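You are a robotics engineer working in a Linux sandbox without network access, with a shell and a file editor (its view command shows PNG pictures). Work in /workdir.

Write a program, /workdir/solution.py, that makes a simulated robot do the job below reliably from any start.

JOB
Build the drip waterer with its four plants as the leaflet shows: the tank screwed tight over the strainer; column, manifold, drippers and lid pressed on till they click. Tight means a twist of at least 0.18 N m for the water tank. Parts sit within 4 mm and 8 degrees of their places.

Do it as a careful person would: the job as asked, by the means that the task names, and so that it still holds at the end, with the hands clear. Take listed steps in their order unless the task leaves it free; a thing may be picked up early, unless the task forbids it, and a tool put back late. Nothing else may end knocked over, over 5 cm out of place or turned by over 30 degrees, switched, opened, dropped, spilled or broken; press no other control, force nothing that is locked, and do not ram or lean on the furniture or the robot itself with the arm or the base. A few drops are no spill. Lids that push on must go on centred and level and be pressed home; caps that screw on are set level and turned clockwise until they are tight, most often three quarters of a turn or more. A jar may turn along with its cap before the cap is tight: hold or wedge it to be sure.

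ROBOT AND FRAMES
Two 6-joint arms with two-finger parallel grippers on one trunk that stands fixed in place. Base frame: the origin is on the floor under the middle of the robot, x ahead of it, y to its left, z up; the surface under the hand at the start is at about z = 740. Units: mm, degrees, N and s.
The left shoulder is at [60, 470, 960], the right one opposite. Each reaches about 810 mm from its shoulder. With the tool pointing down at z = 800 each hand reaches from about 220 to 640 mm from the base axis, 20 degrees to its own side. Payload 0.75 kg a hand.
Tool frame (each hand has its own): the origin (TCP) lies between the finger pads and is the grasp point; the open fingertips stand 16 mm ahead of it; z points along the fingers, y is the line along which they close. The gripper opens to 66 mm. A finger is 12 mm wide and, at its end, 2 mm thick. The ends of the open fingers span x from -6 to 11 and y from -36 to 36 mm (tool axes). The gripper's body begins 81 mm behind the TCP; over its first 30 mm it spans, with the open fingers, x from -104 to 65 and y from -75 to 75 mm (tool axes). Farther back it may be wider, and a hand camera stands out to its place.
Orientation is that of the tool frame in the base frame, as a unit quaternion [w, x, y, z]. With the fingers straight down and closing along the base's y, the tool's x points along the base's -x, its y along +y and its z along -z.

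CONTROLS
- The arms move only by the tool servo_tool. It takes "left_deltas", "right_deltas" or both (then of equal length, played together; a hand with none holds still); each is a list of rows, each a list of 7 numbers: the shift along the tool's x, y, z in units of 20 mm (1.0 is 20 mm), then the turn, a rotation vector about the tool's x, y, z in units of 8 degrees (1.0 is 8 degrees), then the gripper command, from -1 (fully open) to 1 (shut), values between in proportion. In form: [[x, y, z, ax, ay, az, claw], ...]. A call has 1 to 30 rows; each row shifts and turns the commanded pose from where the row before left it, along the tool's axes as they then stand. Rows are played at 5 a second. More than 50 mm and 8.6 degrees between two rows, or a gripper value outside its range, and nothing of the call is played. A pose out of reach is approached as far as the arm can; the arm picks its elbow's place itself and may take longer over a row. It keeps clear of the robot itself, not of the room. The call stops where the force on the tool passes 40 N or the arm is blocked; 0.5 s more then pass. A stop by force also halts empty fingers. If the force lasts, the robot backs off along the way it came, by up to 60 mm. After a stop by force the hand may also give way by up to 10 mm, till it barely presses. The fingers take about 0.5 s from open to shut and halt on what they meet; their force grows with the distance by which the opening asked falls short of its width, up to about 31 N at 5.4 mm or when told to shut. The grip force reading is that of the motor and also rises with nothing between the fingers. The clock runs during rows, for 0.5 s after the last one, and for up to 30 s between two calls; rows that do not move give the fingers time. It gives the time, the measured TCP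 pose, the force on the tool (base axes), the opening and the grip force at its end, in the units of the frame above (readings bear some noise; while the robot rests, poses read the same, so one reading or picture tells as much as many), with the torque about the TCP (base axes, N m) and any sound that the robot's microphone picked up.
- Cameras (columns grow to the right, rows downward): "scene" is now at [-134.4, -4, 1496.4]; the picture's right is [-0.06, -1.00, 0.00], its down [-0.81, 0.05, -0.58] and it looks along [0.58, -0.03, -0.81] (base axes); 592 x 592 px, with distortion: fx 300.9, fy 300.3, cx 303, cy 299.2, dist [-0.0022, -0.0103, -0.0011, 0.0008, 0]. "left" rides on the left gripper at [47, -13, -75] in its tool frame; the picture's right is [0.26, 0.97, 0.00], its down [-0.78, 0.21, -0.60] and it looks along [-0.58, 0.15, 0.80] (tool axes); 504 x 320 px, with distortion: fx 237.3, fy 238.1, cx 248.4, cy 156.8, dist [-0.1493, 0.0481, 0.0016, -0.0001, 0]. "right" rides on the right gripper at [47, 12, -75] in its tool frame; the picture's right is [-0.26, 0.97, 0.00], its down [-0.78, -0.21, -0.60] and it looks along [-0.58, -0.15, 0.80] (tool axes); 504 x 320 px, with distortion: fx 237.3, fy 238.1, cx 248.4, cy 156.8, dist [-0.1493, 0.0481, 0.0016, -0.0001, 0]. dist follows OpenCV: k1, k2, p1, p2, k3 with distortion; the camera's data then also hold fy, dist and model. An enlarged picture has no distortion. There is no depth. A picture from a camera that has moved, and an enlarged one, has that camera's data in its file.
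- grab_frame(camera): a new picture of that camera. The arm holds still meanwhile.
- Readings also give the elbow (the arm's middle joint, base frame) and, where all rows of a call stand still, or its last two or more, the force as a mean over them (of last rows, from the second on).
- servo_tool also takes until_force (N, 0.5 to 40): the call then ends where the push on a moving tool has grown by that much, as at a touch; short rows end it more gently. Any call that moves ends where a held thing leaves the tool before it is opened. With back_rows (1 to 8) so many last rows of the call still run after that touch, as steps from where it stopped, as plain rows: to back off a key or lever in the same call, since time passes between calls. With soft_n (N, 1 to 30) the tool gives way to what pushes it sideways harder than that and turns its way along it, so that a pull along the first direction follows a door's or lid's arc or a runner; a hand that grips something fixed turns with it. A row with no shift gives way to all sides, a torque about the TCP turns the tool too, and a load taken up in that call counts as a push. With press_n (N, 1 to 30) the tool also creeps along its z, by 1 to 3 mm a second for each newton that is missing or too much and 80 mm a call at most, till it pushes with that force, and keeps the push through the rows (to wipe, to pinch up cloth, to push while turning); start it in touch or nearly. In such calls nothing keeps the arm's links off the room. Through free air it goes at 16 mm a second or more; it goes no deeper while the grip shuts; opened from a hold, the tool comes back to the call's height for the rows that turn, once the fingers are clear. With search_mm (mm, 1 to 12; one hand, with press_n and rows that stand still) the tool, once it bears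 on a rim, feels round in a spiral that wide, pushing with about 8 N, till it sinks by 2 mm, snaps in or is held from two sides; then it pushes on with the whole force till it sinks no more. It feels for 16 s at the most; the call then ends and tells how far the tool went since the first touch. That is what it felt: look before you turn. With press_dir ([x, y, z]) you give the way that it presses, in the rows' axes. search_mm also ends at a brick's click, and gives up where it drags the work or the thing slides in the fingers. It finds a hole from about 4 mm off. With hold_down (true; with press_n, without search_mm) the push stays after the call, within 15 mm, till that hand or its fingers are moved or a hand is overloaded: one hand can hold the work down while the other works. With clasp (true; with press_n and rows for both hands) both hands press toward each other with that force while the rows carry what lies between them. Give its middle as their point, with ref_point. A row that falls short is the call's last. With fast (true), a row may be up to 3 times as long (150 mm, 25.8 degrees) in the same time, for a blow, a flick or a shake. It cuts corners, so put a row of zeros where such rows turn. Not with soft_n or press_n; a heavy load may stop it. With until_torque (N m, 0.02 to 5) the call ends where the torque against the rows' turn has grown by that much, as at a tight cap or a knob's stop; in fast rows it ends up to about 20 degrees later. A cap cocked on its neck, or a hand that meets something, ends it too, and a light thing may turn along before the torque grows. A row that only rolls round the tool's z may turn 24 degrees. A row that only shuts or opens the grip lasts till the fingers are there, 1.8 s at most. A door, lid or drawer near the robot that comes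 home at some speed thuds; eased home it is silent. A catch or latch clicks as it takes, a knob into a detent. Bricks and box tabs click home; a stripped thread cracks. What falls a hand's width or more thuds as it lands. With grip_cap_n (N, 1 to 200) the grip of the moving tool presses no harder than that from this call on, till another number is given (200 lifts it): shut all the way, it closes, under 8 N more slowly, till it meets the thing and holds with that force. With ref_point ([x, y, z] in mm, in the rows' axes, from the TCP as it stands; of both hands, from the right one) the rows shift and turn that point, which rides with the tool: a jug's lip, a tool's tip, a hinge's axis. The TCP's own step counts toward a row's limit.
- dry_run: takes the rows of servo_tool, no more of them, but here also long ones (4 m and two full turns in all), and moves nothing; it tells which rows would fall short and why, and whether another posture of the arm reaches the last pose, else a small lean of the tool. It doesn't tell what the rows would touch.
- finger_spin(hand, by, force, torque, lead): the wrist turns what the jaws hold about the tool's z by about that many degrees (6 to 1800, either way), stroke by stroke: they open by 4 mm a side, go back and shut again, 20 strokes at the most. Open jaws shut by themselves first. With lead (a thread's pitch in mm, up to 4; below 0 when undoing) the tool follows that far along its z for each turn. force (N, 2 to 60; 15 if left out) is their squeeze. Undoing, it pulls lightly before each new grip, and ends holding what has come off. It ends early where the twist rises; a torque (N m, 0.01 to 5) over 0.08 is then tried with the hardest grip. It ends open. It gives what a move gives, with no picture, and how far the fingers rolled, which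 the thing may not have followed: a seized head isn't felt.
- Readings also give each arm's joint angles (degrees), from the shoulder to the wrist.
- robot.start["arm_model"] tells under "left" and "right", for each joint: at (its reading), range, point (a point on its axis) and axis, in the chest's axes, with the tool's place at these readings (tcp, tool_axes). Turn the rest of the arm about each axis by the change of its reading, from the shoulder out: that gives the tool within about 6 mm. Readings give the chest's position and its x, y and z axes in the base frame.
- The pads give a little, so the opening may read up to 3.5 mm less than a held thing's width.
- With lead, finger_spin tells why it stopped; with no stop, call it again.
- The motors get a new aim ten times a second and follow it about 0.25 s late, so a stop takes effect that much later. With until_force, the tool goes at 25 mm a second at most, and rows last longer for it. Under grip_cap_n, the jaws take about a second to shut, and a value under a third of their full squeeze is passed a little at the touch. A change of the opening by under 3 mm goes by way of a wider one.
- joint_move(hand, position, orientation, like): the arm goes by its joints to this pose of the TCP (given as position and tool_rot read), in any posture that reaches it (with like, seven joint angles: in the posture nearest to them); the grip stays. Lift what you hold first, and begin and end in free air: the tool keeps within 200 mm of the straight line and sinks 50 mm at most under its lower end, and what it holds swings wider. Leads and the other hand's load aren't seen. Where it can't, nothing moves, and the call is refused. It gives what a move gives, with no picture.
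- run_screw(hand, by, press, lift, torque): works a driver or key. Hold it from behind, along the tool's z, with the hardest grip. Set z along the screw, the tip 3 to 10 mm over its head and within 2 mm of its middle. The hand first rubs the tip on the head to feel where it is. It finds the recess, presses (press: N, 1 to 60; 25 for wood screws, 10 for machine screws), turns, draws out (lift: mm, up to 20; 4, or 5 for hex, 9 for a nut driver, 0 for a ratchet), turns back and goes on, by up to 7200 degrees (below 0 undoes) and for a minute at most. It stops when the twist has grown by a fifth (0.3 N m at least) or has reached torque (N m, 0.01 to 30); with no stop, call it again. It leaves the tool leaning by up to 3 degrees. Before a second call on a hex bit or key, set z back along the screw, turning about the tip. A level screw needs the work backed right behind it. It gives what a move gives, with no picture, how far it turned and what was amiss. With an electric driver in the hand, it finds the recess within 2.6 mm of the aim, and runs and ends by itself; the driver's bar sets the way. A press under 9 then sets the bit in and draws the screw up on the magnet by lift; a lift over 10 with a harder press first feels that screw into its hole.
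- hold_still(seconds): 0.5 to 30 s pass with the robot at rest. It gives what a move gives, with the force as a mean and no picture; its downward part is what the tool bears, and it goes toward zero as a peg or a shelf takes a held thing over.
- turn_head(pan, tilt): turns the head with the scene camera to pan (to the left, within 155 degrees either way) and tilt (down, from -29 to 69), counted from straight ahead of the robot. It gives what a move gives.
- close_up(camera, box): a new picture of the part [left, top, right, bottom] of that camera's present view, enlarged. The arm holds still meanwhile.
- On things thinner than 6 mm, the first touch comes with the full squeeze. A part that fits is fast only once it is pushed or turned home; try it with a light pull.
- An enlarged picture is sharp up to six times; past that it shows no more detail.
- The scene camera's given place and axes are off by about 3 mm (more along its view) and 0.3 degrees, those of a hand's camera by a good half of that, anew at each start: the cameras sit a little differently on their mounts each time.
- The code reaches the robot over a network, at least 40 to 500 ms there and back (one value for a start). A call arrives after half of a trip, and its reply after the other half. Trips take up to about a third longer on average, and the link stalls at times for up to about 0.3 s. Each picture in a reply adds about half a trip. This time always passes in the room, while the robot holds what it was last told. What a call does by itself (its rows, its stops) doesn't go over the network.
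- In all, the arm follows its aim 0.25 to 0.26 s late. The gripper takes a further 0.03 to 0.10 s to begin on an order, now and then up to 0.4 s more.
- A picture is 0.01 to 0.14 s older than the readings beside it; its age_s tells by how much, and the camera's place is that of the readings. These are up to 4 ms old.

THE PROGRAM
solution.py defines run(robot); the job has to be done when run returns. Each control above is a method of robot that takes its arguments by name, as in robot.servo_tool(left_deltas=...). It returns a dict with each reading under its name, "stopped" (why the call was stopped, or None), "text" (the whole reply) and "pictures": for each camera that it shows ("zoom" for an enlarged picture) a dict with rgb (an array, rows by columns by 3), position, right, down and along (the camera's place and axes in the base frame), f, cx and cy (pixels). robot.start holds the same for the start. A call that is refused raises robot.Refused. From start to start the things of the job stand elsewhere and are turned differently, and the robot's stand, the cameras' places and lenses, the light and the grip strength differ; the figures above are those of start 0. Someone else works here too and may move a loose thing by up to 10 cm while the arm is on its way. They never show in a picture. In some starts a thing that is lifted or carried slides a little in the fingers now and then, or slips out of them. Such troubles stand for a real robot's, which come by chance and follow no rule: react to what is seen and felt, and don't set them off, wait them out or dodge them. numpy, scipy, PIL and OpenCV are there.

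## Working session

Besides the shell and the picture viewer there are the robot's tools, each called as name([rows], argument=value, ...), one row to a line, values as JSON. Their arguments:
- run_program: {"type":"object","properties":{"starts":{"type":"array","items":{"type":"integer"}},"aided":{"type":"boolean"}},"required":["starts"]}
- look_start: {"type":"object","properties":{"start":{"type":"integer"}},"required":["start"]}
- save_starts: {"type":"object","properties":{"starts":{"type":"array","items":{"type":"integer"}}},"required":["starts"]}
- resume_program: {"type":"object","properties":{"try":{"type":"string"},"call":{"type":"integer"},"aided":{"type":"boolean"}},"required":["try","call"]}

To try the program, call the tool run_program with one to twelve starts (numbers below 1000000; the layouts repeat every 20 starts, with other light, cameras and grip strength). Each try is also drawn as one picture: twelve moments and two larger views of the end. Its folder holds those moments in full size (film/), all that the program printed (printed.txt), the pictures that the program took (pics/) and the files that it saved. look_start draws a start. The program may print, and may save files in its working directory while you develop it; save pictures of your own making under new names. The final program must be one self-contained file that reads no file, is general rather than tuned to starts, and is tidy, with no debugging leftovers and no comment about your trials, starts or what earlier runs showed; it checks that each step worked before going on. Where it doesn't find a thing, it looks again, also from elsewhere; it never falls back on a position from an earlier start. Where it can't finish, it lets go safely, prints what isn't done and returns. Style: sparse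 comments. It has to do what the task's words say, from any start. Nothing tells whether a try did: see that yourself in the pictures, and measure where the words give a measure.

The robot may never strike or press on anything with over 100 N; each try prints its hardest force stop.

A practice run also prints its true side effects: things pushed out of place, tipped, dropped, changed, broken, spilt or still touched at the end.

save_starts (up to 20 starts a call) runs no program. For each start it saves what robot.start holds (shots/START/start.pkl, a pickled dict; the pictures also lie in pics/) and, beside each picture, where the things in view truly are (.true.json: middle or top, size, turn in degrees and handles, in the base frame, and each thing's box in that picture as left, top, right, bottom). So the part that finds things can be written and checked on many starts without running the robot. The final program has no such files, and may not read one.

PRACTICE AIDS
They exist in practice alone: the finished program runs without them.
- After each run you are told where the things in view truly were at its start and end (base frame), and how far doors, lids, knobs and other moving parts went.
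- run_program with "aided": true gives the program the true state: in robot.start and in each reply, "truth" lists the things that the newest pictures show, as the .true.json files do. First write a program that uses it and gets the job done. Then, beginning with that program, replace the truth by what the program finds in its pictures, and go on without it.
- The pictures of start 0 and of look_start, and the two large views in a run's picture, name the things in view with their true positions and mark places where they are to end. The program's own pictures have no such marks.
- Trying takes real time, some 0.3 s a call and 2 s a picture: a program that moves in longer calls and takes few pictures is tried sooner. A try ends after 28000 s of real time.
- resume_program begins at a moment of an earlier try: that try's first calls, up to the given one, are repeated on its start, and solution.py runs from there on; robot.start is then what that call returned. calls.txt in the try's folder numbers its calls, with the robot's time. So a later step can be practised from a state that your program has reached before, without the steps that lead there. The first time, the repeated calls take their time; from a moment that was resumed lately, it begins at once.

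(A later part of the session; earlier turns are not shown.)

run_program(starts=[11,13,14,15,16,17], aided=true)

```text
start 11: the program ran to its end; ended at 1975 s after 899 calls; force stops 0; side effects: none; picture: runs/023_start11/film.png
truly, at the start (base frame, mm): potted jade plant middle [434.0, 351.0, 783.0], turned -96.0 degrees; potted jade plant middle [426.0, 272.0, 783.0], turned -96.0 degrees; potted jade plant middle [533.0, 341.0, 783.0], turned -96.0 degrees; potted jade plant middle [525.0, 262.0, 783.0], turned -96.0 degrees; yellow strainer middle [394.0, -432.0, 778.0], turned -97.0 degrees; square column middle [468.0, 192.0, 797.0], turned -96.0 degrees; cross manifold middle [555.0, -392.0, 768.0], turned -97.0 degrees; red dripper middle [419.0, -234.0, 772.0], turned -97.0 degrees; red dripper middle [413.0, -283.0, 772.0], turned -97.0 degrees; red dripper middle [407.0, -333.0, 772.0], turned -97.0 degrees; red dripper middle [400.0, -382.0, 772.0], turned -97.0 degrees; water tank middle [628.0, -260.0, 789.0], turned -97.0 degrees; tank lid middle [509.0, -245.0, 763.0], turned -97.0 degrees; waterer pot board middle [476.0, 267.0, 754.0], turned -96.0 degrees; waterer base middle [525.0, -15.0, 757.0], turned -90.0 degrees; waterer parts board middle [516.0, -347.0, 758.0], turned -97.0 degrees
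truly, at the end (base frame, mm): potted jade plant middle [525.0, -84.0, 786.0], turned -18.0 degrees; potted jade plant middle [595.0, -16.0, 786.0], turned -74.0 degrees; potted jade plant middle [455.0, -15.0, 786.0], turned -147.0 degrees; potted jade plant middle [524.0, 55.0, 786.0], turned -50.0 degrees; square column middle [525.0, -14.0, 802.0], turned 180.0 degrees; cross manifold middle [525.0, -14.0, 855.0], turned -90.0 degrees; red dripper middle [455.0, -14.0, 858.0], turned -127.0 degrees; red dripper middle [525.0, -84.0, 858.0], turned -37.0 degrees; red dripper middle [525.0, 56.0, 858.0], turned -18.0 degrees; water tank middle [525.0, -14.0, 903.0], turned -103.0 degrees; tank lid middle [847.0, -580.0, 754.0], turned -12.0 degrees; waterer parts board middle [516.0, -347.0, 758.0], turned -97.0 degrees; waterer pot board middle [475.0, 267.0, 754.0], turned -96.0 degrees
Stopped the lid could not be fitted

start 13: the program ran to its end; ended at 1910 s after 918 calls; force stops 0; side effects: none; picture: runs/023_start13/film.png
truly, at the start (base frame, mm): potted jade plant middle [485.0, 349.0, 783.0], turned -91.0 degrees; potted jade plant middle [484.0, 269.0, 783.0], turned -91.0 degrees; potted jade plant middle [585.0, 348.0, 783.0], turned -91.0 degrees; potted jade plant middle [584.0, 268.0, 783.0], turned -91.0 degrees; yellow strainer middle [409.0, -432.0, 778.0], turned -87.0 degrees; square column middle [533.0, 193.0, 797.0], turned -91.0 degrees; cross manifold middle [561.0, -364.0, 768.0], turned -87.0 degrees; red dripper middle [399.0, -232.0, 772.0], turned -87.0 degrees; red dripper middle [402.0, -282.0, 772.0], turned -87.0 degrees; red dripper middle [404.0, -332.0, 772.0], turned -87.0 degrees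; red dripper middle [407.0, -382.0, 772.0], turned -87.0 degrees; water tank middle [609.0, -222.0, 789.0], turned -87.0 degrees; tank lid middle [489.0, -228.0, 763.0], turned -87.0 degrees; waterer base middle [525.0, -15.0, 757.0], turned -90.0 degrees; waterer pot board middle [534.0, 268.0, 754.0], turned -91.0 degrees; waterer parts board middle [514.0, -327.0, 758.0], turned -87.0 degrees
truly, at the end (base frame, mm): potted jade plant middle [524.0, -84.0, 786.0], turned -40.0 degrees; potted jade plant middle [594.0, -15.0, 786.0], turned -75.0 degrees; potted jade plant middle [454.0, -15.0, 786.0], turned -120.0 degrees; potted jade plant middle [525.0, 56.0, 786.0], turned -66.0 degrees; yellow strainer middle [523.0, -14.0, 875.0], turned -8.0 degrees; square column middle [524.0, -14.0, 802.0], turned 180.0 degrees; cross manifold middle [524.0, -14.0, 855.0], turned -90.0 degrees; red dripper middle [454.0, -14.0, 858.0], turned -119.0 degrees; red dripper middle [524.0, -84.0, 858.0], turned -127.0 degrees; red dripper middle [524.0, 56.0, 858.0], turned -7.0 degrees; red dripper middle [633.0, -65.0, 748.0], turned 138.0 degrees; water tank middle [524.0, -14.0, 902.0], turned -129.0 degrees; tank lid middle [524.0, -14.0, 949.0], turned -12.0 degrees; waterer parts board middle [514.0, -328.0, 758.0], turned -87.0 degrees; waterer pot board middle [534.0, 268.0, 754.0], turned -91.0 degrees
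Stopped the dripper could not be fitted

start 14: the program ran to its end; ended at 1644 s after 902 calls; force stops 0; side effects: none; picture: runs/023_start14/film.png
truly, at the start (base frame, mm): potted jade plant middle [490.0, 351.0, 783.0], turned -96.0 degrees; potted jade plant middle [482.0, 271.0, 783.0], turned -96.0 degrees; potted jade plant middle [590.0, 340.0, 783.0], turned -96.0 degrees; potted jade plant middle [581.0, 261.0, 783.0], turned -96.0 degrees; yellow strainer middle [406.0, -416.0, 778.0], turned -87.0 degrees; square column middle [524.0, 191.0, 797.0], turned -96.0 degrees; cross manifold middle [557.0, -347.0, 768.0], turned -87.0 degrees; red dripper middle [394.0, -216.0, 772.0], turned -87.0 degrees; red dripper middle [397.0, -266.0, 772.0], turned -87.0 degrees; red dripper middle [400.0, -316.0, 772.0], turned -87.0 degrees; red dripper middle [403.0, -366.0, 772.0], turned -87.0 degrees; water tank middle [604.0, -204.0, 789.0], turned -87.0 degrees; tank lid middle [484.0, -211.0, 763.0], turned -87.0 degrees; waterer parts board middle [510.0, -309.0, 758.0], turned -87.0 degrees; waterer base middle [525.0, -15.0, 757.0], turned -90.0 degrees; waterer pot board middle [532.0, 266.0, 754.0], turned -96.0 degrees
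truly, at the end (base frame, mm): potted jade plant middle [526.0, -83.0, 786.0], turned -61.0 degrees; potted jade plant middle [594.0, -13.0, 786.0], turned -100.0 degrees; potted jade plant middle [454.0, -15.0, 786.0], turned -126.0 degrees; potted jade plant middle [525.0, 56.0, 786.0], turned -110.0 degrees; yellow strainer middle [525.0, -14.0, 875.0], turned 9.0 degrees; square column middle [524.0, -14.0, 802.0], turned 179.0 degrees; cross manifold middle [524.0, -14.0, 855.0], turned -1.0 degrees; red dripper middle [454.0, -13.0, 858.0], turned -28.0 degrees; red dripper middle [523.0, -84.0, 858.0], turned -28.0 degrees; red dripper middle [526.0, 56.0, 858.0], turned 86.0 degrees; water tank middle [524.0, -14.0, 903.0], turned 1.0 degrees; tank lid middle [524.0, -14.0, 949.0], turned -83.0 degrees; waterer parts board middle [510.0, -310.0, 758.0], turned -87.0 degrees; waterer pot board middle [532.0, 266.0, 754.0], turned -96.0 degrees

start 15: the program ran to its end; ended at 2789 s after 1214 calls; force stops 4, the hardest at 40 N; side effects: none; picture: runs/023_start15/film.png
truly, at the start (base frame, mm): potted jade plant middle [480.0, 340.0, 783.0], turned -85.0 degrees; potted jade plant middle [487.0, 260.0, 783.0], turned -85.0 degrees; potted jade plant middle [579.0, 348.0, 783.0], turned -85.0 degrees; potted jade plant middle [586.0, 269.0, 783.0], turned -85.0 degrees; yellow strainer middle [406.0, -435.0, 778.0], turned -95.0 degrees; square column middle [543.0, 190.0, 797.0], turned -85.0 degrees; cross manifold middle [566.0, -390.0, 768.0], turned -95.0 degrees; red dripper middle [424.0, -236.0, 772.0], turned -95.0 degrees; red dripper middle [420.0, -286.0, 772.0], turned -95.0 degrees; red dripper middle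 [415.0, -335.0, 772.0], turned -95.0 degrees; red dripper middle [410.0, -385.0, 772.0], turned -95.0 degrees; water tank middle [634.0, -256.0, 789.0], turned -95.0 degrees; tank lid middle [514.0, -244.0, 763.0], turned -95.0 degrees; waterer pot board middle [536.0, 264.0, 754.0], turned -85.0 degrees; waterer base middle [525.0, -15.0, 757.0], turned -90.0 degrees; waterer parts board middle [525.0, -346.0, 758.0], turned -95.0 degrees
truly, at the end (base frame, mm): potted jade plant middle [517.0, -69.0, 786.0], turned -15.0 degrees; potted jade plant middle [573.0, 11.0, 786.0], turned -74.0 degrees; potted jade plant middle [442.0, 62.0, 774.0], turned 15.0 degrees; potted jade plant middle [493.0, 71.0, 786.0], turned -108.0 degrees; yellow strainer middle [505.0, 1.0, 875.0], turned -18.0 degrees; square column middle [505.0, 1.0, 802.0], turned -169.0 degrees; cross manifold middle [505.0, 1.0, 855.0], turned -79.0 degrees; red dripper middle [301.0, 179.0, 748.0], turned 108.0 degrees; red dripper middle [518.0, -68.0, 857.0], turned -28.0 degrees; red dripper middle [492.0, 69.0, 857.0], turned -20.0 degrees; water tank middle [505.0, 1.0, 902.0], turned -114.0 degrees; tank lid middle [505.0, 1.0, 948.0], turned -125.0 degrees; waterer parts board middle [525.0, -346.0, 758.0], turned -95.0 degrees; waterer pot board middle [536.0, 265.0, 754.0], turned -85.0 degrees
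Stopped the left arm was stopped: stopped in row 4 (left hand): the held thing left the tool; the commanded pose is now the measured one
Stopped the dripper could not be fitted

start 16: the program ran to its end; ended at 3706 s after 1425 calls; force stops 0; side effects: drip lid on the floor; picture: runs/023_start16/film.png
truly, at the start (base frame, mm): potted jade plant middle [473.0, 347.0, 783.0], turned -90.0 degrees; potted jade plant middle [472.0, 267.0, 783.0], turned -90.0 degrees; potted jade plant middle [573.0, 346.0, 783.0], turned -90.0 degrees; potted jade plant middle [572.0, 266.0, 783.0], turned -90.0 degrees; yellow strainer middle [382.0, -449.0, 778.0], turned -93.0 degrees; square column middle [522.0, 192.0, 797.0], turned -90.0 degrees; cross manifold middle [540.0, -398.0, 768.0], turned -93.0 degrees; red dripper middle [393.0, -250.0, 772.0], turned -93.0 degrees; red dripper middle [391.0, -299.0, 772.0], turned -93.0 degrees; red dripper middle [388.0, -349.0, 772.0], turned -93.0 degrees; red dripper middle [385.0, -399.0, 772.0], turned -93.0 degrees; water tank middle [603.0, -261.0, 789.0], turned -93.0 degrees; tank lid middle [483.0, -255.0, 763.0], turned -93.0 degrees; waterer base middle [525.0, -15.0, 757.0], turned -90.0 degrees; waterer pot board middle [522.0, 267.0, 754.0], turned -90.0 degrees; waterer parts board middle [498.0, -356.0, 758.0], turned -93.0 degrees
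truly, at the end (base frame, mm): potted jade plant middle [499.0, 122.0, 774.0], turned -95.0 degrees; potted jade plant middle [593.0, -16.0, 786.0], turned 178.0 degrees; potted jade plant middle [497.0, 276.0, 771.0], turned -127.0 degrees; potted jade plant middle [522.0, 54.0, 786.0], turned -48.0 degrees; square column middle [523.0, -15.0, 802.0], turned 179.0 degrees; cross manifold middle [523.0, -15.0, 855.0], turned -90.0 degrees; red dripper middle [453.0, -15.0, 858.0], turned -132.0 degrees; red dripper middle [436.0, -122.0, 748.0], turned -129.0 degrees; water tank middle [523.0, -15.0, 902.0], turned -44.0 degrees; waterer parts board middle [498.0, -356.0, 758.0], turned -93.0 degrees; waterer pot board middle [523.0, 265.0, 754.0], turned -90.0 degrees
Stopped the pot could not be fitted
Stopped the pot could not be fitted
Stopped the dripper could not be fitted
Stopped the lid could not be fitted

start 17: the program ran to its end; ended at 1518 s after 817 calls; force stops 0; side effects: drip cross was dropped, not set down; drip pot4 was dropped, not set down; drip pot2 was dropped, not set down; picture: runs/023_start17/film.png
truly, at the start (base frame, mm): potted jade plant middle [474.0, 347.0, 783.0], turned -89.0 degrees; potted jade plant middle [476.0, 267.0, 783.0], turned -89.0 degrees; potted jade plant middle [574.0, 350.0, 783.0], turned -89.0 degrees; potted jade plant middle [576.0, 270.0, 783.0], turned -89.0 degrees; yellow strainer middle [425.0, -453.0, 778.0], turned -91.0 degrees; square column middle [528.0, 194.0, 797.0], turned -89.0 degrees; cross manifold middle [581.0, -396.0, 768.0], turned -91.0 degrees; red dripper middle [429.0, -253.0, 772.0], turned -91.0 degrees; red dripper middle [428.0, -303.0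, 772.0], turned -91.0 degrees; red dripper middle [427.0, -353.0, 772.0], turned -91.0 degrees; red dripper middle [426.0, -403.0, 772.0], turned -91.0 degrees; water tank middle [639.0, -257.0, 789.0], turned -91.0 degrees; tank lid middle [519.0, -255.0, 763.0], turned -91.0 degrees; waterer base middle [525.0, -15.0, 757.0], turned -90.0 degrees; waterer pot board middle [526.0, 269.0, 754.0], turned -89.0 degrees; waterer parts board middle [537.0, -355.0, 758.0], turned -91.0 degrees
truly, at the end (base frame, mm): potted jade plant middle [525.0, -85.0, 786.0], turned 125.0 degrees; potted jade plant middle [596.0, -14.0, 786.0], turned -90.0 degrees; potted jade plant middle [454.0, -16.0, 786.0], turned -110.0 degrees; potted jade plant middle [525.0, 55.0, 786.0], turned 178.0 degrees; yellow strainer middle [525.0, -15.0, 875.0], turned -101.0 degrees; square column middle [525.0, -14.0, 802.0], turned 180.0 degrees; cross manifold middle [525.0, -14.0, 855.0], turned -90.0 degrees; red dripper middle [455.0, -15.0, 858.0], turned -22.0 degrees; red dripper middle [525.0, -84.0, 858.0], turned -121.0 degrees; red dripper middle [525.0, 56.0, 858.0], turned -110.0 degrees; water tank middle [525.0, -14.0, 903.0], turned -34.0 degrees; tank lid middle [525.0, -14.0, 949.0], turned -122.0 degrees; waterer parts board middle [537.0, -356.0, 758.0], turned -91.0 degrees; waterer pot board middle [526.0, 269.0, 754.0], turned -89.0 degrees
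```

```bash
cd /workdir && ls && wc -l src/*.py && cat lg.sh
```

```text
a.txt
b.txt
build.py
cal.pkl
dims.py
kin.py
lg.sh
lib.py
m1.py
m2.py
m3.py
m4.py
m5.py
m6.py
m7.py
m8.py
mont.py
pics
pshapes.py
runs
shots
solution.py
src
src_019
src_jump
start0
sub.py
t1.py
t10.py
t11.py
t12.py
t13.py
t2.py
t3.py
t4.py
t5.py
t6.py
t7.py
t8.py
t9.py
v
   99 src/a_math.py
  119 src/b_shapes.py
  133 src/c_parts.py
  293 src/d_vision.py
  279 src/e_arm.py
  183 src/f_world.py
  226 src/g_plan.py
  311 src/h_job.py
  156 src/x_dev.py
   49 src/x_head.py
 1848 total
#!/bin/bash
# lg.sh rundir [grep-pattern] [width]
grep -E "${2:-.}" runs/$1/log.txt | sed 's/  */ /g; s/\[ /[/g; s/ \]/]/g; s/\. / /g; s/\.\]/]/g; s/-0 /0 /g; s/-0\]/0]/g' | cut -c1-${3:-200}
```

```bash
cd /workdir && cat src/h_job.py
```

```text
# --------------------------------------------------------------------- job

TRIES = 7
STROKE = np.linspace(30, -30, 9)  # the hand's headings in one turn of the tank
TIGHT = 0.3                       # N m over the free thread's twist


class Job(Workplace):

    @property
    def clicked(self):
        return self.heard.count("snap") > self.heard.count("pop")

    def prepare(self):
        for arm in self.arms:
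            arm.move(arm.parked, free=False)
            arm.resync()
        self.survey()
        for arm, board in zip(self.arms, self.boards):
            self.travel(arm, facing(arm, self.base.at, 290, 20))
            self.align_camera(arm)
            for target, distance, lean, aside in ((self.base.at, 290, 20, 0), (board.at, 270, 0, 0),
                                                  (self.base.at + 60 * UP, 170, 30, 30)):
                self.travel(arm, facing(arm, target, distance, lean, aside))
                self.look([self.view(arm.camera)], {})
            self.park(arm)

    def watch(self, plan):
        """Points the other hand's camera at the part's seat, from as near as is safe."""
        arm, goal = self.other(plan.arm), plan.seat.pose @ plan.grip.pose
        worker = np.concatenate([apply(T, plan.arm.hand.shape.cloud) + UP * z
                                 for T in (plan.arm.hand.pose, goal) for z in (-40, 0, 40, 80, 120)])
        arm.opening = OPEN
        for distance in range(250, 420, 20):
            T = facing(arm, apply(plan.seat.pose, UP * plan.part.kind.top / 2), distance, 33)
            if hand_shape(arm.side, OPEN).distance(apply(inverse(T), worker)).min() > 40:
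                if norm(T[:3, 3] - arm.hand.at) > 20:
                    self.travel(arm, T)
                return
        self.park(arm)

    def way_in(self, plan):
        """The hand's pose at the grasp, and the shift from there that frees the fingers of the part."""
        part = plan.part
        T = part.pose @ plan.grip.taking
        out = unit(UP - T[2, 1] * T[:3, 1])
        return T, out * (((apply(part.pose, part.shape.vertices()) - apply(T, plan.grip.pinch)) @ out).max() + 24)

    def approach(self, plan):
        """Brings the open hand to where its camera sees the part well."""
        arm, obstacles = plan.arm, self.obstacles()
        if plan.part.astray:
            self.park(self.other(arm))
        arm.opening = plan.grip.opening
        T, out = self.way_in(plan)
        for back in (55, 30, 0):
            hover = shifted(T, out + 10 * UP - back * T[:3, 2] * [1, 1, 0])
            if self.strain(arm, hover, arm.opening, obstacles) < 6:
                break
        self.travel(arm, hover)

    def grasp(self, plan):
        arm, part, pinch = plan.arm, plan.part, plan.grip.pinch
        doubt = np.array([3, 1.5, 4, 4] if part.astray else [3, 0.5, 0.3, 2])
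        views = [self.view(arm.camera), self.view(self.head, part.at + UP * 30, 130)]
        part.lost = self.look(views, {part: part.leeway(*doubt)}).misses(part)
        near = [p for p in self.loose if p is not part and not p.astray and norm(p.at - part.at) < 170]
        if part.lost or not all([self.confirm(views, p) for p in near]):
            raise Trouble(f"the {part.name} or a part beside it is not where it was")
        T, out = self.way_in(plan)
        arm.move(shifted(T, out), shifted(T, 6 * unit(out)), step=12)
        arm.move(T, step=3)
        part.lost = self.look([self.view(arm.camera)], {part: part.leeway(*doubt / 2)}).misses(part)
        if part.lost:
            raise Trouble(f"the {part.name} is not between the fingers")
        arm.settle(part.pose @ plan.grip.taking, pinch, 1.0, 1.2 if pinch[2] > 10 else 2.5)
        self.close(plan)

    def close(self, plan):
        arm, part = plan.arm, plan.part
        arm.grip(0)
        if not -4.5 < arm.gap - plan.grip.width < 2.5:
            arm.grip(plan.grip.opening)
            part.lost = True
            raise Trouble(f"the fingers missed the {part.name}")
        arm.held, part.grip = part, plan.grip
        part.parent, part.local = arm.hand, inverse(plan.grip.pose)

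    def lift(self, arm):
        arm.move(shifted(arm.hand.pose, UP * 30), step=3, free=False)

    def release(self, arm, seat):
        part, opening = arm.held, arm.held.grip.opening
        arm.relax()
        arm.held = part.grip = None
        part.attach(seat)
        arm.grip(opening)

    def withdraw(self, arm, kind):
        arm.move(shifted(arm.hand.pose, UP * (kind.top - kind.grip + 24)), step=8)

    def inspect(self, plan, leeway, wide=False):
        """Measures the part against its seat with both hands' cameras."""
        part, arm = plan.part, plan.arm
        centre = apply(plan.seat.pose, UP * part.kind.top / 2)
        views = [self.view(arm.camera), self.view(self.other(arm).camera, centre, 85)]
        if wide:
            views.append(self.view(self.head, self.base.at + 40 * UP, 130))
        free = {part: part.leeway(*leeway), self.base: spread(1.5, 1.5, 0, 0, 0, 1)}
        if any(p.home and p.kind is MANIFOLD for p in self.parts):
            free[self.crown] = spread(0.3, 0.3, 0, 0, 0, 0.8)
        fit = self.look(views, free)
        if fit.misses(self.base):
            raise Trouble("the base is not where it was")
        return not fit.misses(part)

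    def align(self, plan):
        arm, part, clear = plan.arm, plan.part, plan.part.kind.depth + 4
        turn = 0.15 if part.kind is COLUMN else 3  # flat fingers square the column up
        self.travel(arm, plan.aim(clear + 14))
        for attempt in range(5):
            if not (self.inspect(plan, (2, 4, 3, turn), not attempt) or self.inspect(plan, (4, 8, 10, turn), True)):
                raise Trouble(f"the {part.name} is not seen in the fingers")
            if attempt and norm(plan.offset[:2]) < 1.5 and norm(plan.offset[3:]) < 1.5 * DEG:
                break
            arm.move(plan.aim(clear), step=4)
            arm.settle(plan.aim(clear), part.local[:3, 3])
        arm.settle(plan.aim(plan.offset[2]), part.local[:3, 3])

    def lower(self, plan):
        """Feeds the part down its axis, bearing on it and stirring a little wherever it sticks."""
        arm, kind, force, stuck = plan.arm, plan.part.kind, 0.0, False
        while force <= (kind.push if plan.offset[2] < kind.depth - 3 else 5) and not self.clicked:
            height = plan.offset[2]
            T = plan.aim(max(height - 4, min(height - 1, 0)))
            stir = [shifted(T, [x, y, 0]) for x, y in compass(0.8) if stuck and height > 3]
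            arm.press(arm.path_through(stir + [T], 2.5), plan.grip.pinch, force)
            sunk = height - plan.offset[2]
            stuck = sunk < 1
            force = force + 2.5 if stuck or height < -3 else max(force - 0.5 * max(sunk - 3, 0), 0)
        if not (self.clicked or plan.offset[2] < kind.depth - 3):
            arm.relax()
            raise Trouble(f"the {kind.name} did not go in")

    def check(self, plan, height=0.0, wide=False):
        """Finds a part that should rest in its seat at about this height, and tells how high it is."""
        part = plan.part
        part.parent, part.local = plan.seat, upright(UP * height)
        part.lost = not self.inspect(plan, (2, 2, 3, 3), wide)
        if part.lost or norm(plan.offset[:2]) > 3 or norm(plan.offset[3:]) > 6 * DEG:
            raise Trouble(f"the {part.name} does not sit straight")
        return plan.offset[2]

    def screw(self, plan, height):
        """Turns the tank clockwise, grip by grip, till its twist stands well above that of the free thread."""
        arm, tank, free = plan.arm, plan.part, []
        grip = grip_on(TANK, 45, TANK.pinch).turned(arm.heading_to(tank.at) - yaw_of(plan.seat.pose))
        plan = replace(plan, grip=grip.turned(STROKE[0]))
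        tank.local = upright(UP * height)
        T, out = self.way_in(plan)
        self.travel(arm, shifted(T, out))
        arm.move(T, step=8)
        height = self.check(plan, height)
        for stroke in range(30):
            tank.local = upright(UP * height)
            arm.move(*[tank.pose @ grip.turned(heading).pose for heading in STROKE[4 if stroke else 0::-4]])
            arm.settle(tank.pose @ plan.grip.pose, TANK.pinch)
            axis = upright(tank.at)
            self.close(plan)
            path = [arm.solve(axis @ upright(0, heading - STROKE[0]) @ inverse(axis) @ arm.hand.pose)
                    for heading in np.linspace(STROKE[0], STROKE[-1], 17)[1:]]
            if height > 3.2:
                arm.press(path, TANK.pinch, 3 if height > 8 else 0)
            tight = height <= 3.2 and self.feel_round(arm, path, free)
            self.release(arm, plan.seat)
            height = self.check(plan, max(height - 0.5, 0))
            if tight and height < 2:
                return self.withdraw(arm, TANK)
            if height > 14 - stroke / 2:
                break
        raise Trouble("the tank did not come tight")

    def feel_round(self, arm, path, free):
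        """Turns step by step; `free` collects the twists of the strokes that met no resistance."""
        usual, twists = np.median(free or [np.full(len(path) // 2, 0.25)], axis=0), []
        for k in range(len(usual)):
            arm.press(path[2 * k:2 * k + 2], TANK.pinch, 0)
            twists.append(arm.torque[2])
            excess = twists - usual[:k + 1]
            if excess[-1] > TIGHT or (k > 1 and excess[-3:].min() > 0.75 * TIGHT):
                return True
        free.append(twists)
        return False

    def set_aside(self, plan):
        """Puts a part down on a spare seat."""
        arm, part = plan.arm, plan.part
        self.park(self.other(arm))
        if not part.grip:
            self.approach(plan)
            self.grasp(plan)
            self.lift(arm)
        self.travel(arm, plan.aim(20))
        self.look([self.view(arm.camera)], {part: part.leeway(2, 4, 3, 3)})
        arm.move(plan.aim(1), step=3, free=False)
        self.release(arm, None)
        part.local, part.astray = plan.seat.pose, True
        self.withdraw(arm, part.kind)

    def make_plan(self, part, seat):
        """A way to the seat; a part that lies awkwardly is first put down elsewhere."""
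        plan = self.direct_plan(part, seat)
        if (not plan or plan.cost > 12) and not part.has_entered(seat):
            for aside in self.aside_plans(part):
                onward = self.direct_plan(part, seat, aside.seat)
                if onward and (not plan or max(aside.cost, onward.cost) + 4 < plan.cost):
                    self.set_aside(aside)
                    plan = self.direct_plan(part, seat)
                    break
        if not plan:
            part.lost = not part.grip
            raise Trouble(f"no hand can take the {part.name} to its place")
        return plan

    def install(self, part, seat):
        entered = part.has_entered(seat)
        if entered:
            part.parent, part.local = seat, upright(apply(inverse(seat.pose), part.at))
        plan = self.make_plan(part, seat)
        if not part.grip:
            self.approach(plan)
        self.watch(plan)
        if not part.grip:
            self.grasp(plan)
        if not entered:
            self.lift(plan.arm)
            self.align(plan)
        self.lower(plan)
        self.release(plan.arm, plan.seat)
        self.withdraw(plan.arm, part.kind)
        if part.kind is TANK:
            self.screw(plan, self.check(plan, np.clip(plan.offset[2], 0, 9)))
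        if self.check(plan, wide=True) > 2.8 or (part.kind.clicks and not self.clicked):
            raise Trouble(f"the {part.name} is not home")
        part.local, part.home = np.eye(4), True

    def stand_back(self, seat, keep):
        """Takes the hands out of the way; one that still carries its part may `keep` it."""
        for arm in self.arms:
            part = arm.held
            if part and arm.gap < EMPTY:
                part.attach(None)
                arm.held, part.grip, part.lost = None, None, True
            elif part and (self.clicked or part.has_entered(seat)):
                self.release(arm, seat)
                self.withdraw(arm, part.kind)
            elif part and not keep:
                for plan in self.aside_plans(part)[:1]:
                    self.set_aside(plan)
        for arm in self.arms:
            if not arm.held:
                self.park(arm)
                arm.resync()

    def regroup(self, seat, keep):
        """Finds everything anew after a step has gone wrong."""
        self.stand_back(seat, keep)
        views = self.resurvey()
        for part in self.parts:
            if part.lost and not any(arm.held for arm in self.arms):
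                self.seek(part, views)
                self.stand_back(seat, keep)

    def fill(self, kind, place):
        seat = Body("seat", None, upright([*place, kind.seat]), self.base if kind in (COLUMN, POT) else self.crown)
        part = min((p for p in self.parts if p.kind is kind and not p.home),
                   key=lambda p: (p.lost, min(norm(p.at - arm.shoulder) for arm in self.arms)))
        self.heard = ""
        for attempt in range(TRIES):
            try:
                if attempt:
                    self.regroup(seat, keep=attempt % 3 > 0)
                if part.lost:
                    raise Trouble(f"the {kind.name} was not found")
                return self.install(part, seat)
            except (Trouble, self.robot.Refused) as trouble:
                print(f"{kind.name}: {trouble}")
        self.stand_back(seat, keep=False)
        raise Trouble(f"the {kind.name} could not be fitted")

    def places(self, kind):
        """Those far from the hand that will bring the parts come first."""
        shoulder = self.arms[kind not in (COLUMN, POT)].shoulder
        return sorted(kind.places, key=lambda place: -norm(apply(self.base.pose, [*place, 0]) - shoulder))

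    def build(self):
        self.prepare()
        for kind in KINDS:
            for place in self.places(kind):
                self.fill(kind, place)
        for arm in self.arms:
            self.park(arm)


def run(robot):
    job = Job(robot)
    try:
        job.build()
    except (Trouble, robot.Refused) as trouble:
        left = [part.name for part in job.parts if not part.home] or ["everything"]
        print(f"Stopped: {trouble}. Not fitted: {', '.join(left)}.")
```

```bash
cd /workdir && cat src/g_plan.py
```

```text
# ---------------------------------------------------------------- planning

@dataclass
class Grip:
    pose: np.ndarray     # the hand in the part's frame
    pinch: tuple
    width: float
    cost: float
    askew: float         # by so many degrees the closing fingers turn the part

    @property
    def opening(self):
        return min(self.width + 14 + abs(self.askew) / 3, OPEN)

    @property
    def taking(self):
        return self.pose @ upright(0, self.askew)

    def turned(self, heading):
        return replace(self, pose=upright(0, heading) @ self.pose)


def grip_on(kind, lean, pinch, roll=0, shift=0, askew=0):
    """The fingers on a part's sides or, rolled a quarter turn, on its ends."""
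    axes = leaning(0, lean) @ rot(UP * roll * DEG)
    height, width, cost = (kind.top / 2, kind.top, 4) if roll % 180 else (kind.grip + shift, kind.width, 0)
    cost += (pinch != kind.pinch) + abs(askew) / 12
    return Grip(pose(UP * height - axes @ pinch, axes), pinch, width, cost, askew)


def odd_grips(kind, leans, *variants):
    """Grips for a part that has fallen; a thin one is also taken by the very fingertips."""
    pinches = [kind.pinch] + [(3, 0, min(20 - kind.width / 2, 13))] * (kind.width < 25)
    grips = [grip_on(kind, *way) for way in product(leans, pinches, *variants)]
    return [grip for grip in grips if hand_shape("left", round(grip.width + 3))
            .distance(apply(inverse(grip.pose), kind.shape.cloud)).min() > 0]


@dataclass
class Plan:
    cost: float
    part: Part
    arm: Arm
    grip: Grip
    seat: Body

    @property
    def offset(self):
        return twist_to(self.seat.pose, self.part.pose)

    def aim(self, height):
        """The hand's pose that holds the part this far over its seat."""
        return shifted(self.seat.pose, UP * height) @ inverse(self.part.local)


def facing(arm, target, distance, lean, aside=0):
    """The pose in which a hand's camera has the target before it."""
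    axes = leaning(arm.heading_to(target) + aside, lean)
    return pose(target - axes @ apply(arm.camera.local, [0, -0.1 * distance, distance]), axes)


class Workplace(World):
    """Ways for the hands among the things, and the search for lost parts."""

    def other(self, arm):
        return self.arms[arm is self.arms[0]]

    def obstacles(self, without=None):
        return np.concatenate([apply(b.pose, b.shape.cloud) for b in self.things if b is not without])

    def strain(self, arm, T, opening, obstacles):
        """How awkward a pose of the hand is: stretched, near a straight wrist, or close to things."""
        stretch, hand = arm.stretch(T), hand_shape(arm.side, round(opening))
        if not 170 < stretch < 588 or apply(T, hand.vertices())[:, 2].min() < TABLE:
            return np.inf
        points = apply(inverse(T), obstacles)
        points = points[(abs(points[:, 0]) < 120) & (abs(points[:, 1]) < 90)]
        cost = max(stretch - 510, 260 - stretch, 0) ** 2 / 2000
        for front, back, least, wanted in ((20, 0, -0.5, 2), (0, -20, 0.5, 4), (-20, -60, 1.5, 7), (-60, -240, 3, 14)):
            room = hand.distance(points[(points[:, 2] < front) & (points[:, 2] >= back)]).min(initial=wanted)
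            if room < least:
                return np.inf
            cost += 4 * ((wanted - room) / (wanted - least)) ** 2
        try:
            q = np.array([arm.solve(shifted(T, UP * z)) for z in (0, 35, max(940 - T[2, 3], 50))]) / DEG
        except Trouble:
            return np.inf
        bend, swing = q[:2, 4].min(), np.ptp(q[:2, 3])
        spare = np.minimum(q - arm.limits[0] / DEG, arm.limits[1] / DEG - q).min(0)
        roll = spare[[3, 5]].min()
        if bend < 12 or roll < 8 or spare.min() < 0 or np.ptp(q[:, 5]) > 170:
            return np.inf
        cost += (max(24 - bend, 0) ** 2 + max(28 - roll, 0) ** 2) / 80 + max(4 - spare[1], 0) ** 2 / 5
        return cost + (swing / 20) ** 2 + (q[0, 4] / 70) ** 2

    def plans(self, part, seats, grips, start=None):
        """Ways to take a part to one of the seats, from where it is or from `start`; the easiest first."""
        kind, obstacles, found = part.kind, self.obstacles(part), []

        def strains(arm, body, hand, opening):
            costs = [(h, self.strain(arm, body.pose @ upright(0, h) @ hand, opening, obstacles))
                     for h in range(0, 360, {COLUMN: 90, POT: 5}.get(kind, 10))]
            return [(h, cost) for h, cost in costs if cost < np.inf]

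        held = [(arm, replace(part.grip, pose=inverse(part.local))) for arm in self.arms if arm.held is part and not start]
        for arm, grip in held or product(self.arms, grips):
            picks = [(0, 0)] if held else strains(arm, start or part, grip.taking, grip.opening)
            for seat in seats if picks else []:
                period = 360 if part.has_entered(seat) else 90 if kind.square else 5
                puts = strains(arm, seat, grip.pose, grip.opening)
                ways = [(grip.cost + pick + put, a, b - a) for a, pick in picks for b, put in puts if (b - a) % period == 0]
                if ways:
                    cost, heading, turn = min(ways)
                    found.append(Plan(cost, part, arm, grip.turned(heading), Body("seat", None, upright(0, turn), seat)))
        return sorted(found, key=lambda plan: plan.cost)

    def direct_plan(self, part, seat, start=None):
        kind = part.kind
        found = self.plans(part, [seat], [grip_on(kind, lean, kind.pinch) for lean in kind.leans], start)
        if not found or found[0].cost > 7:
            found += self.plans(part, [seat], odd_grips(kind, range(30, 91, 10), (0, 180)), start)
        return min(found, key=lambda plan: plan.cost, default=None)

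    def spare_seats(self, part):
        """Poses in which a part can be put down: far left, in front of the base, or on the parts' board."""
        kind, points = part.kind, self.obstacles(part)
        grid = np.mgrid[-1:1:11j, -1:1:11j, 0:1].reshape(3, -1).T
        areas = [grid * [70, 45, 0] + [470, 475, TABLE], grid * [10, 60, 0] + [360, 0, TABLE],
                 apply(self.boards[1].pose, grid * 85 + UP * BOARD)]
        rests = [upright(0)] * kind.stands
        if kind not in (MANIFOLD, LID):
            rests += [tipped(yaw, 90) @ upright(-UP * kind.top / 2) for yaw in range(0, 360, 90)]
        for spots in areas:
            room = KDTree(points[points[:, 2] > spots[0, 2] + 2, :2]).query(spots[:, :2])[0]
            reach = np.min([np.linalg.norm((spots - arm.shoulder)[:, :2], axis=1) for arm in self.arms], axis=0)
            best = np.argmax(room.clip(0, 95) - abs(reach - 420) / 4)
            for rest in rests:
                corners = apply(rest, kind.shape.vertices())
                if room[best] > np.linalg.norm(corners[:, :2], axis=1).max() + 8:
                    yield Body("spare", None, shifted(rest, spots[best] - UP * corners[:, 2].min()))

    def aside_plans(self, part):
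        """For each spare seat, the easiest way to put the part there."""
        slack = [(-34, -17, 0, 10), (-45, -30, -15, 0, 15, 30, 45)] if part.kind is COLUMN else []
        grips = odd_grips(part.kind, range(0, 181, 15), (0, 180), *slack)
        if part.kind in (DRIPPER, STRAINER):
            grips += odd_grips(part.kind, [90], (90, 270))
        best = {}
        for plan in self.plans(part, list(self.spare_seats(part)), grips):
            best.setdefault(plan.seat.parent, plan)
        return sorted(best.values(), key=lambda plan: plan.cost + tilt_of(plan.seat.pose) / 20)

    def travel(self, arm, T):
        """Up, across above everything on the way, and down."""
        here = arm.hand.pose
        load = arm.hand.shape.vertices()
        if arm.held:
            load = np.r_[load, apply(arm.held.local, arm.held.shape.vertices())]
        hang = max(-(load @ arm.true_pose(q)[2, :3]).min() for q in [arm.q] + arm.path_through([T]))
        points, way = self.obstacles(arm.held) - here[:3, 3] * [1, 1, 0], (T - here)[:2, 3]
        along = np.clip(points[:, :2] @ way / max(way @ way, 1), 0, 1)
        near = np.linalg.norm(points[:, :2] - along[:, None] * way, axis=1) < 125
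        unseen = max(part.kind.top * part.lost for part in self.parts)
        height = points[near, 2].max(initial=TABLE) + unseen + hang + 18
        raised = [shifted(P, UP * (height - P[2, 3])) for P in (here, T) if P[2, 3] < height - 2]
        arm.move(*raised, T)

    def park(self, arm):
        if norm(arm.hand.at - arm.parked[:3, 3]) > 25:
            self.travel(arm, arm.parked)

    def peer(self, target, unlike=(0, 0, 0)):
        """A hand camera's view of the target, if possible across the direction `unlike`."""
        obstacles, options = self.obstacles(), []
        for arm, distance, lean, aside in product(self.arms, (210, 270, 350), (-15, 0, 20, 35), (-40, 0, 40)):
            T = facing(arm, target, distance, lean, aside)
            eye = apply(T, arm.camera.local[:3, 3])
            alike = unit(target - eye) @ unlike
            hidden = any(b.shape.hides(apply(inverse(b.pose), eye), apply(inverse(b.pose), [target]))[0] for b in self.things)
            cost = self.strain(arm, T, OPEN, obstacles) + distance / 40 + lean / 20 + 30 * max(alike - 0.8, 0) + 6 * hidden
            options.append((cost, arm, T))
        _, arm, T = min(options, key=lambda o: o[0])
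        self.park(self.other(arm))
        arm.opening = OPEN
        self.travel(arm, T)
        view = self.view(arm.camera, target, 120)
        self.look([view], {})
        view.camera = Body(arm.side, None, arm.camera.pose)
        return view

    def seek(self, part, overview):
        """Looks for a lost part, however it lies: from the head, then from the hands."""
        kind, last = part.kind, np.r_[part.at[:2].clip(*WORKTOP), TABLE]
        rests = [shifted(T, UP * (TABLE + BOARD - apply(T, kind.shape.vertices())[:, 2].min()))
                 for T in kind.attitudes([0] if kind in (MANIFOLD, LID) else [0, 90])]
        targets = [last] + [self.base.at + [40, y, 0] for y in (80, -80)] + [board.at for board in self.boards]
        for views in chain([overview], ([self.peer(target + 30 * UP)] for target in targets)):
            for view, known in product(views, self.known):
                view.blank(known)
            for T, view in self.candidates(views, kind.shape, rests, 2, 30):
                if self.examine(part, apply(T, UP * kind.top / 2), view):
                    part.lost, part.astray = False, True
                    return

    def examine(self, part, spot, first):
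        """Takes a second view of what a first one shows at a spot, and tells whether the part fits both."""
        kind, ray = part.kind, unit(spot - first.camera.at)
        line = spot + np.outer(TABLE + np.arange(240, 0, 2.5 * ray[2]) - spot[2], ray / ray[2])
        room = np.min([line[:, 2] - TABLE] + [b.shape.distance(apply(inverse(b.pose), line)) for b in self.things], axis=0)
        target = line[np.argmax(room < 6)]
        second = self.peer(target, ray)
        for known in self.known:
            second.blank(known)
        across = np.mgrid[-15:16:2.5, -15:16:2.5].reshape(2, -1).T @ np.linalg.svd([ray])[2][1:]
        along = (line[room < kind.top / 2 + 10, None] + across[::4] / 4).reshape(-1, 3) - target
        guesses = [(0, shifted(T, target)) for T in kind.attitudes(range(0, 46 if kind is MANIFOLD else 181, 15))]
        for view, shifts, kept in ((first, across, 150), (second, along, 6)):
            scans = [(score + view.scan(kind.shape, T, shifts), T) for score, T in guesses]
            guesses = sorted([(s.max(), shifted(T, shifts[s.argmax()])) for s, T in scans], key=lambda g: -g[0])[:kept]
        fits, part.parent = [], None
        for _, part.local in guesses:
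            fits.append((self.fit([first, second], {part: part.leeway(2.5, 2.5, 7, 7)}, [part]), part.local))
        fit, part.local = max(fits, key=lambda f: f[0].score)
        return all(share > 0.35 and count > 12 for share, count in (fit.support(view=v) for v in (first, second)))
```

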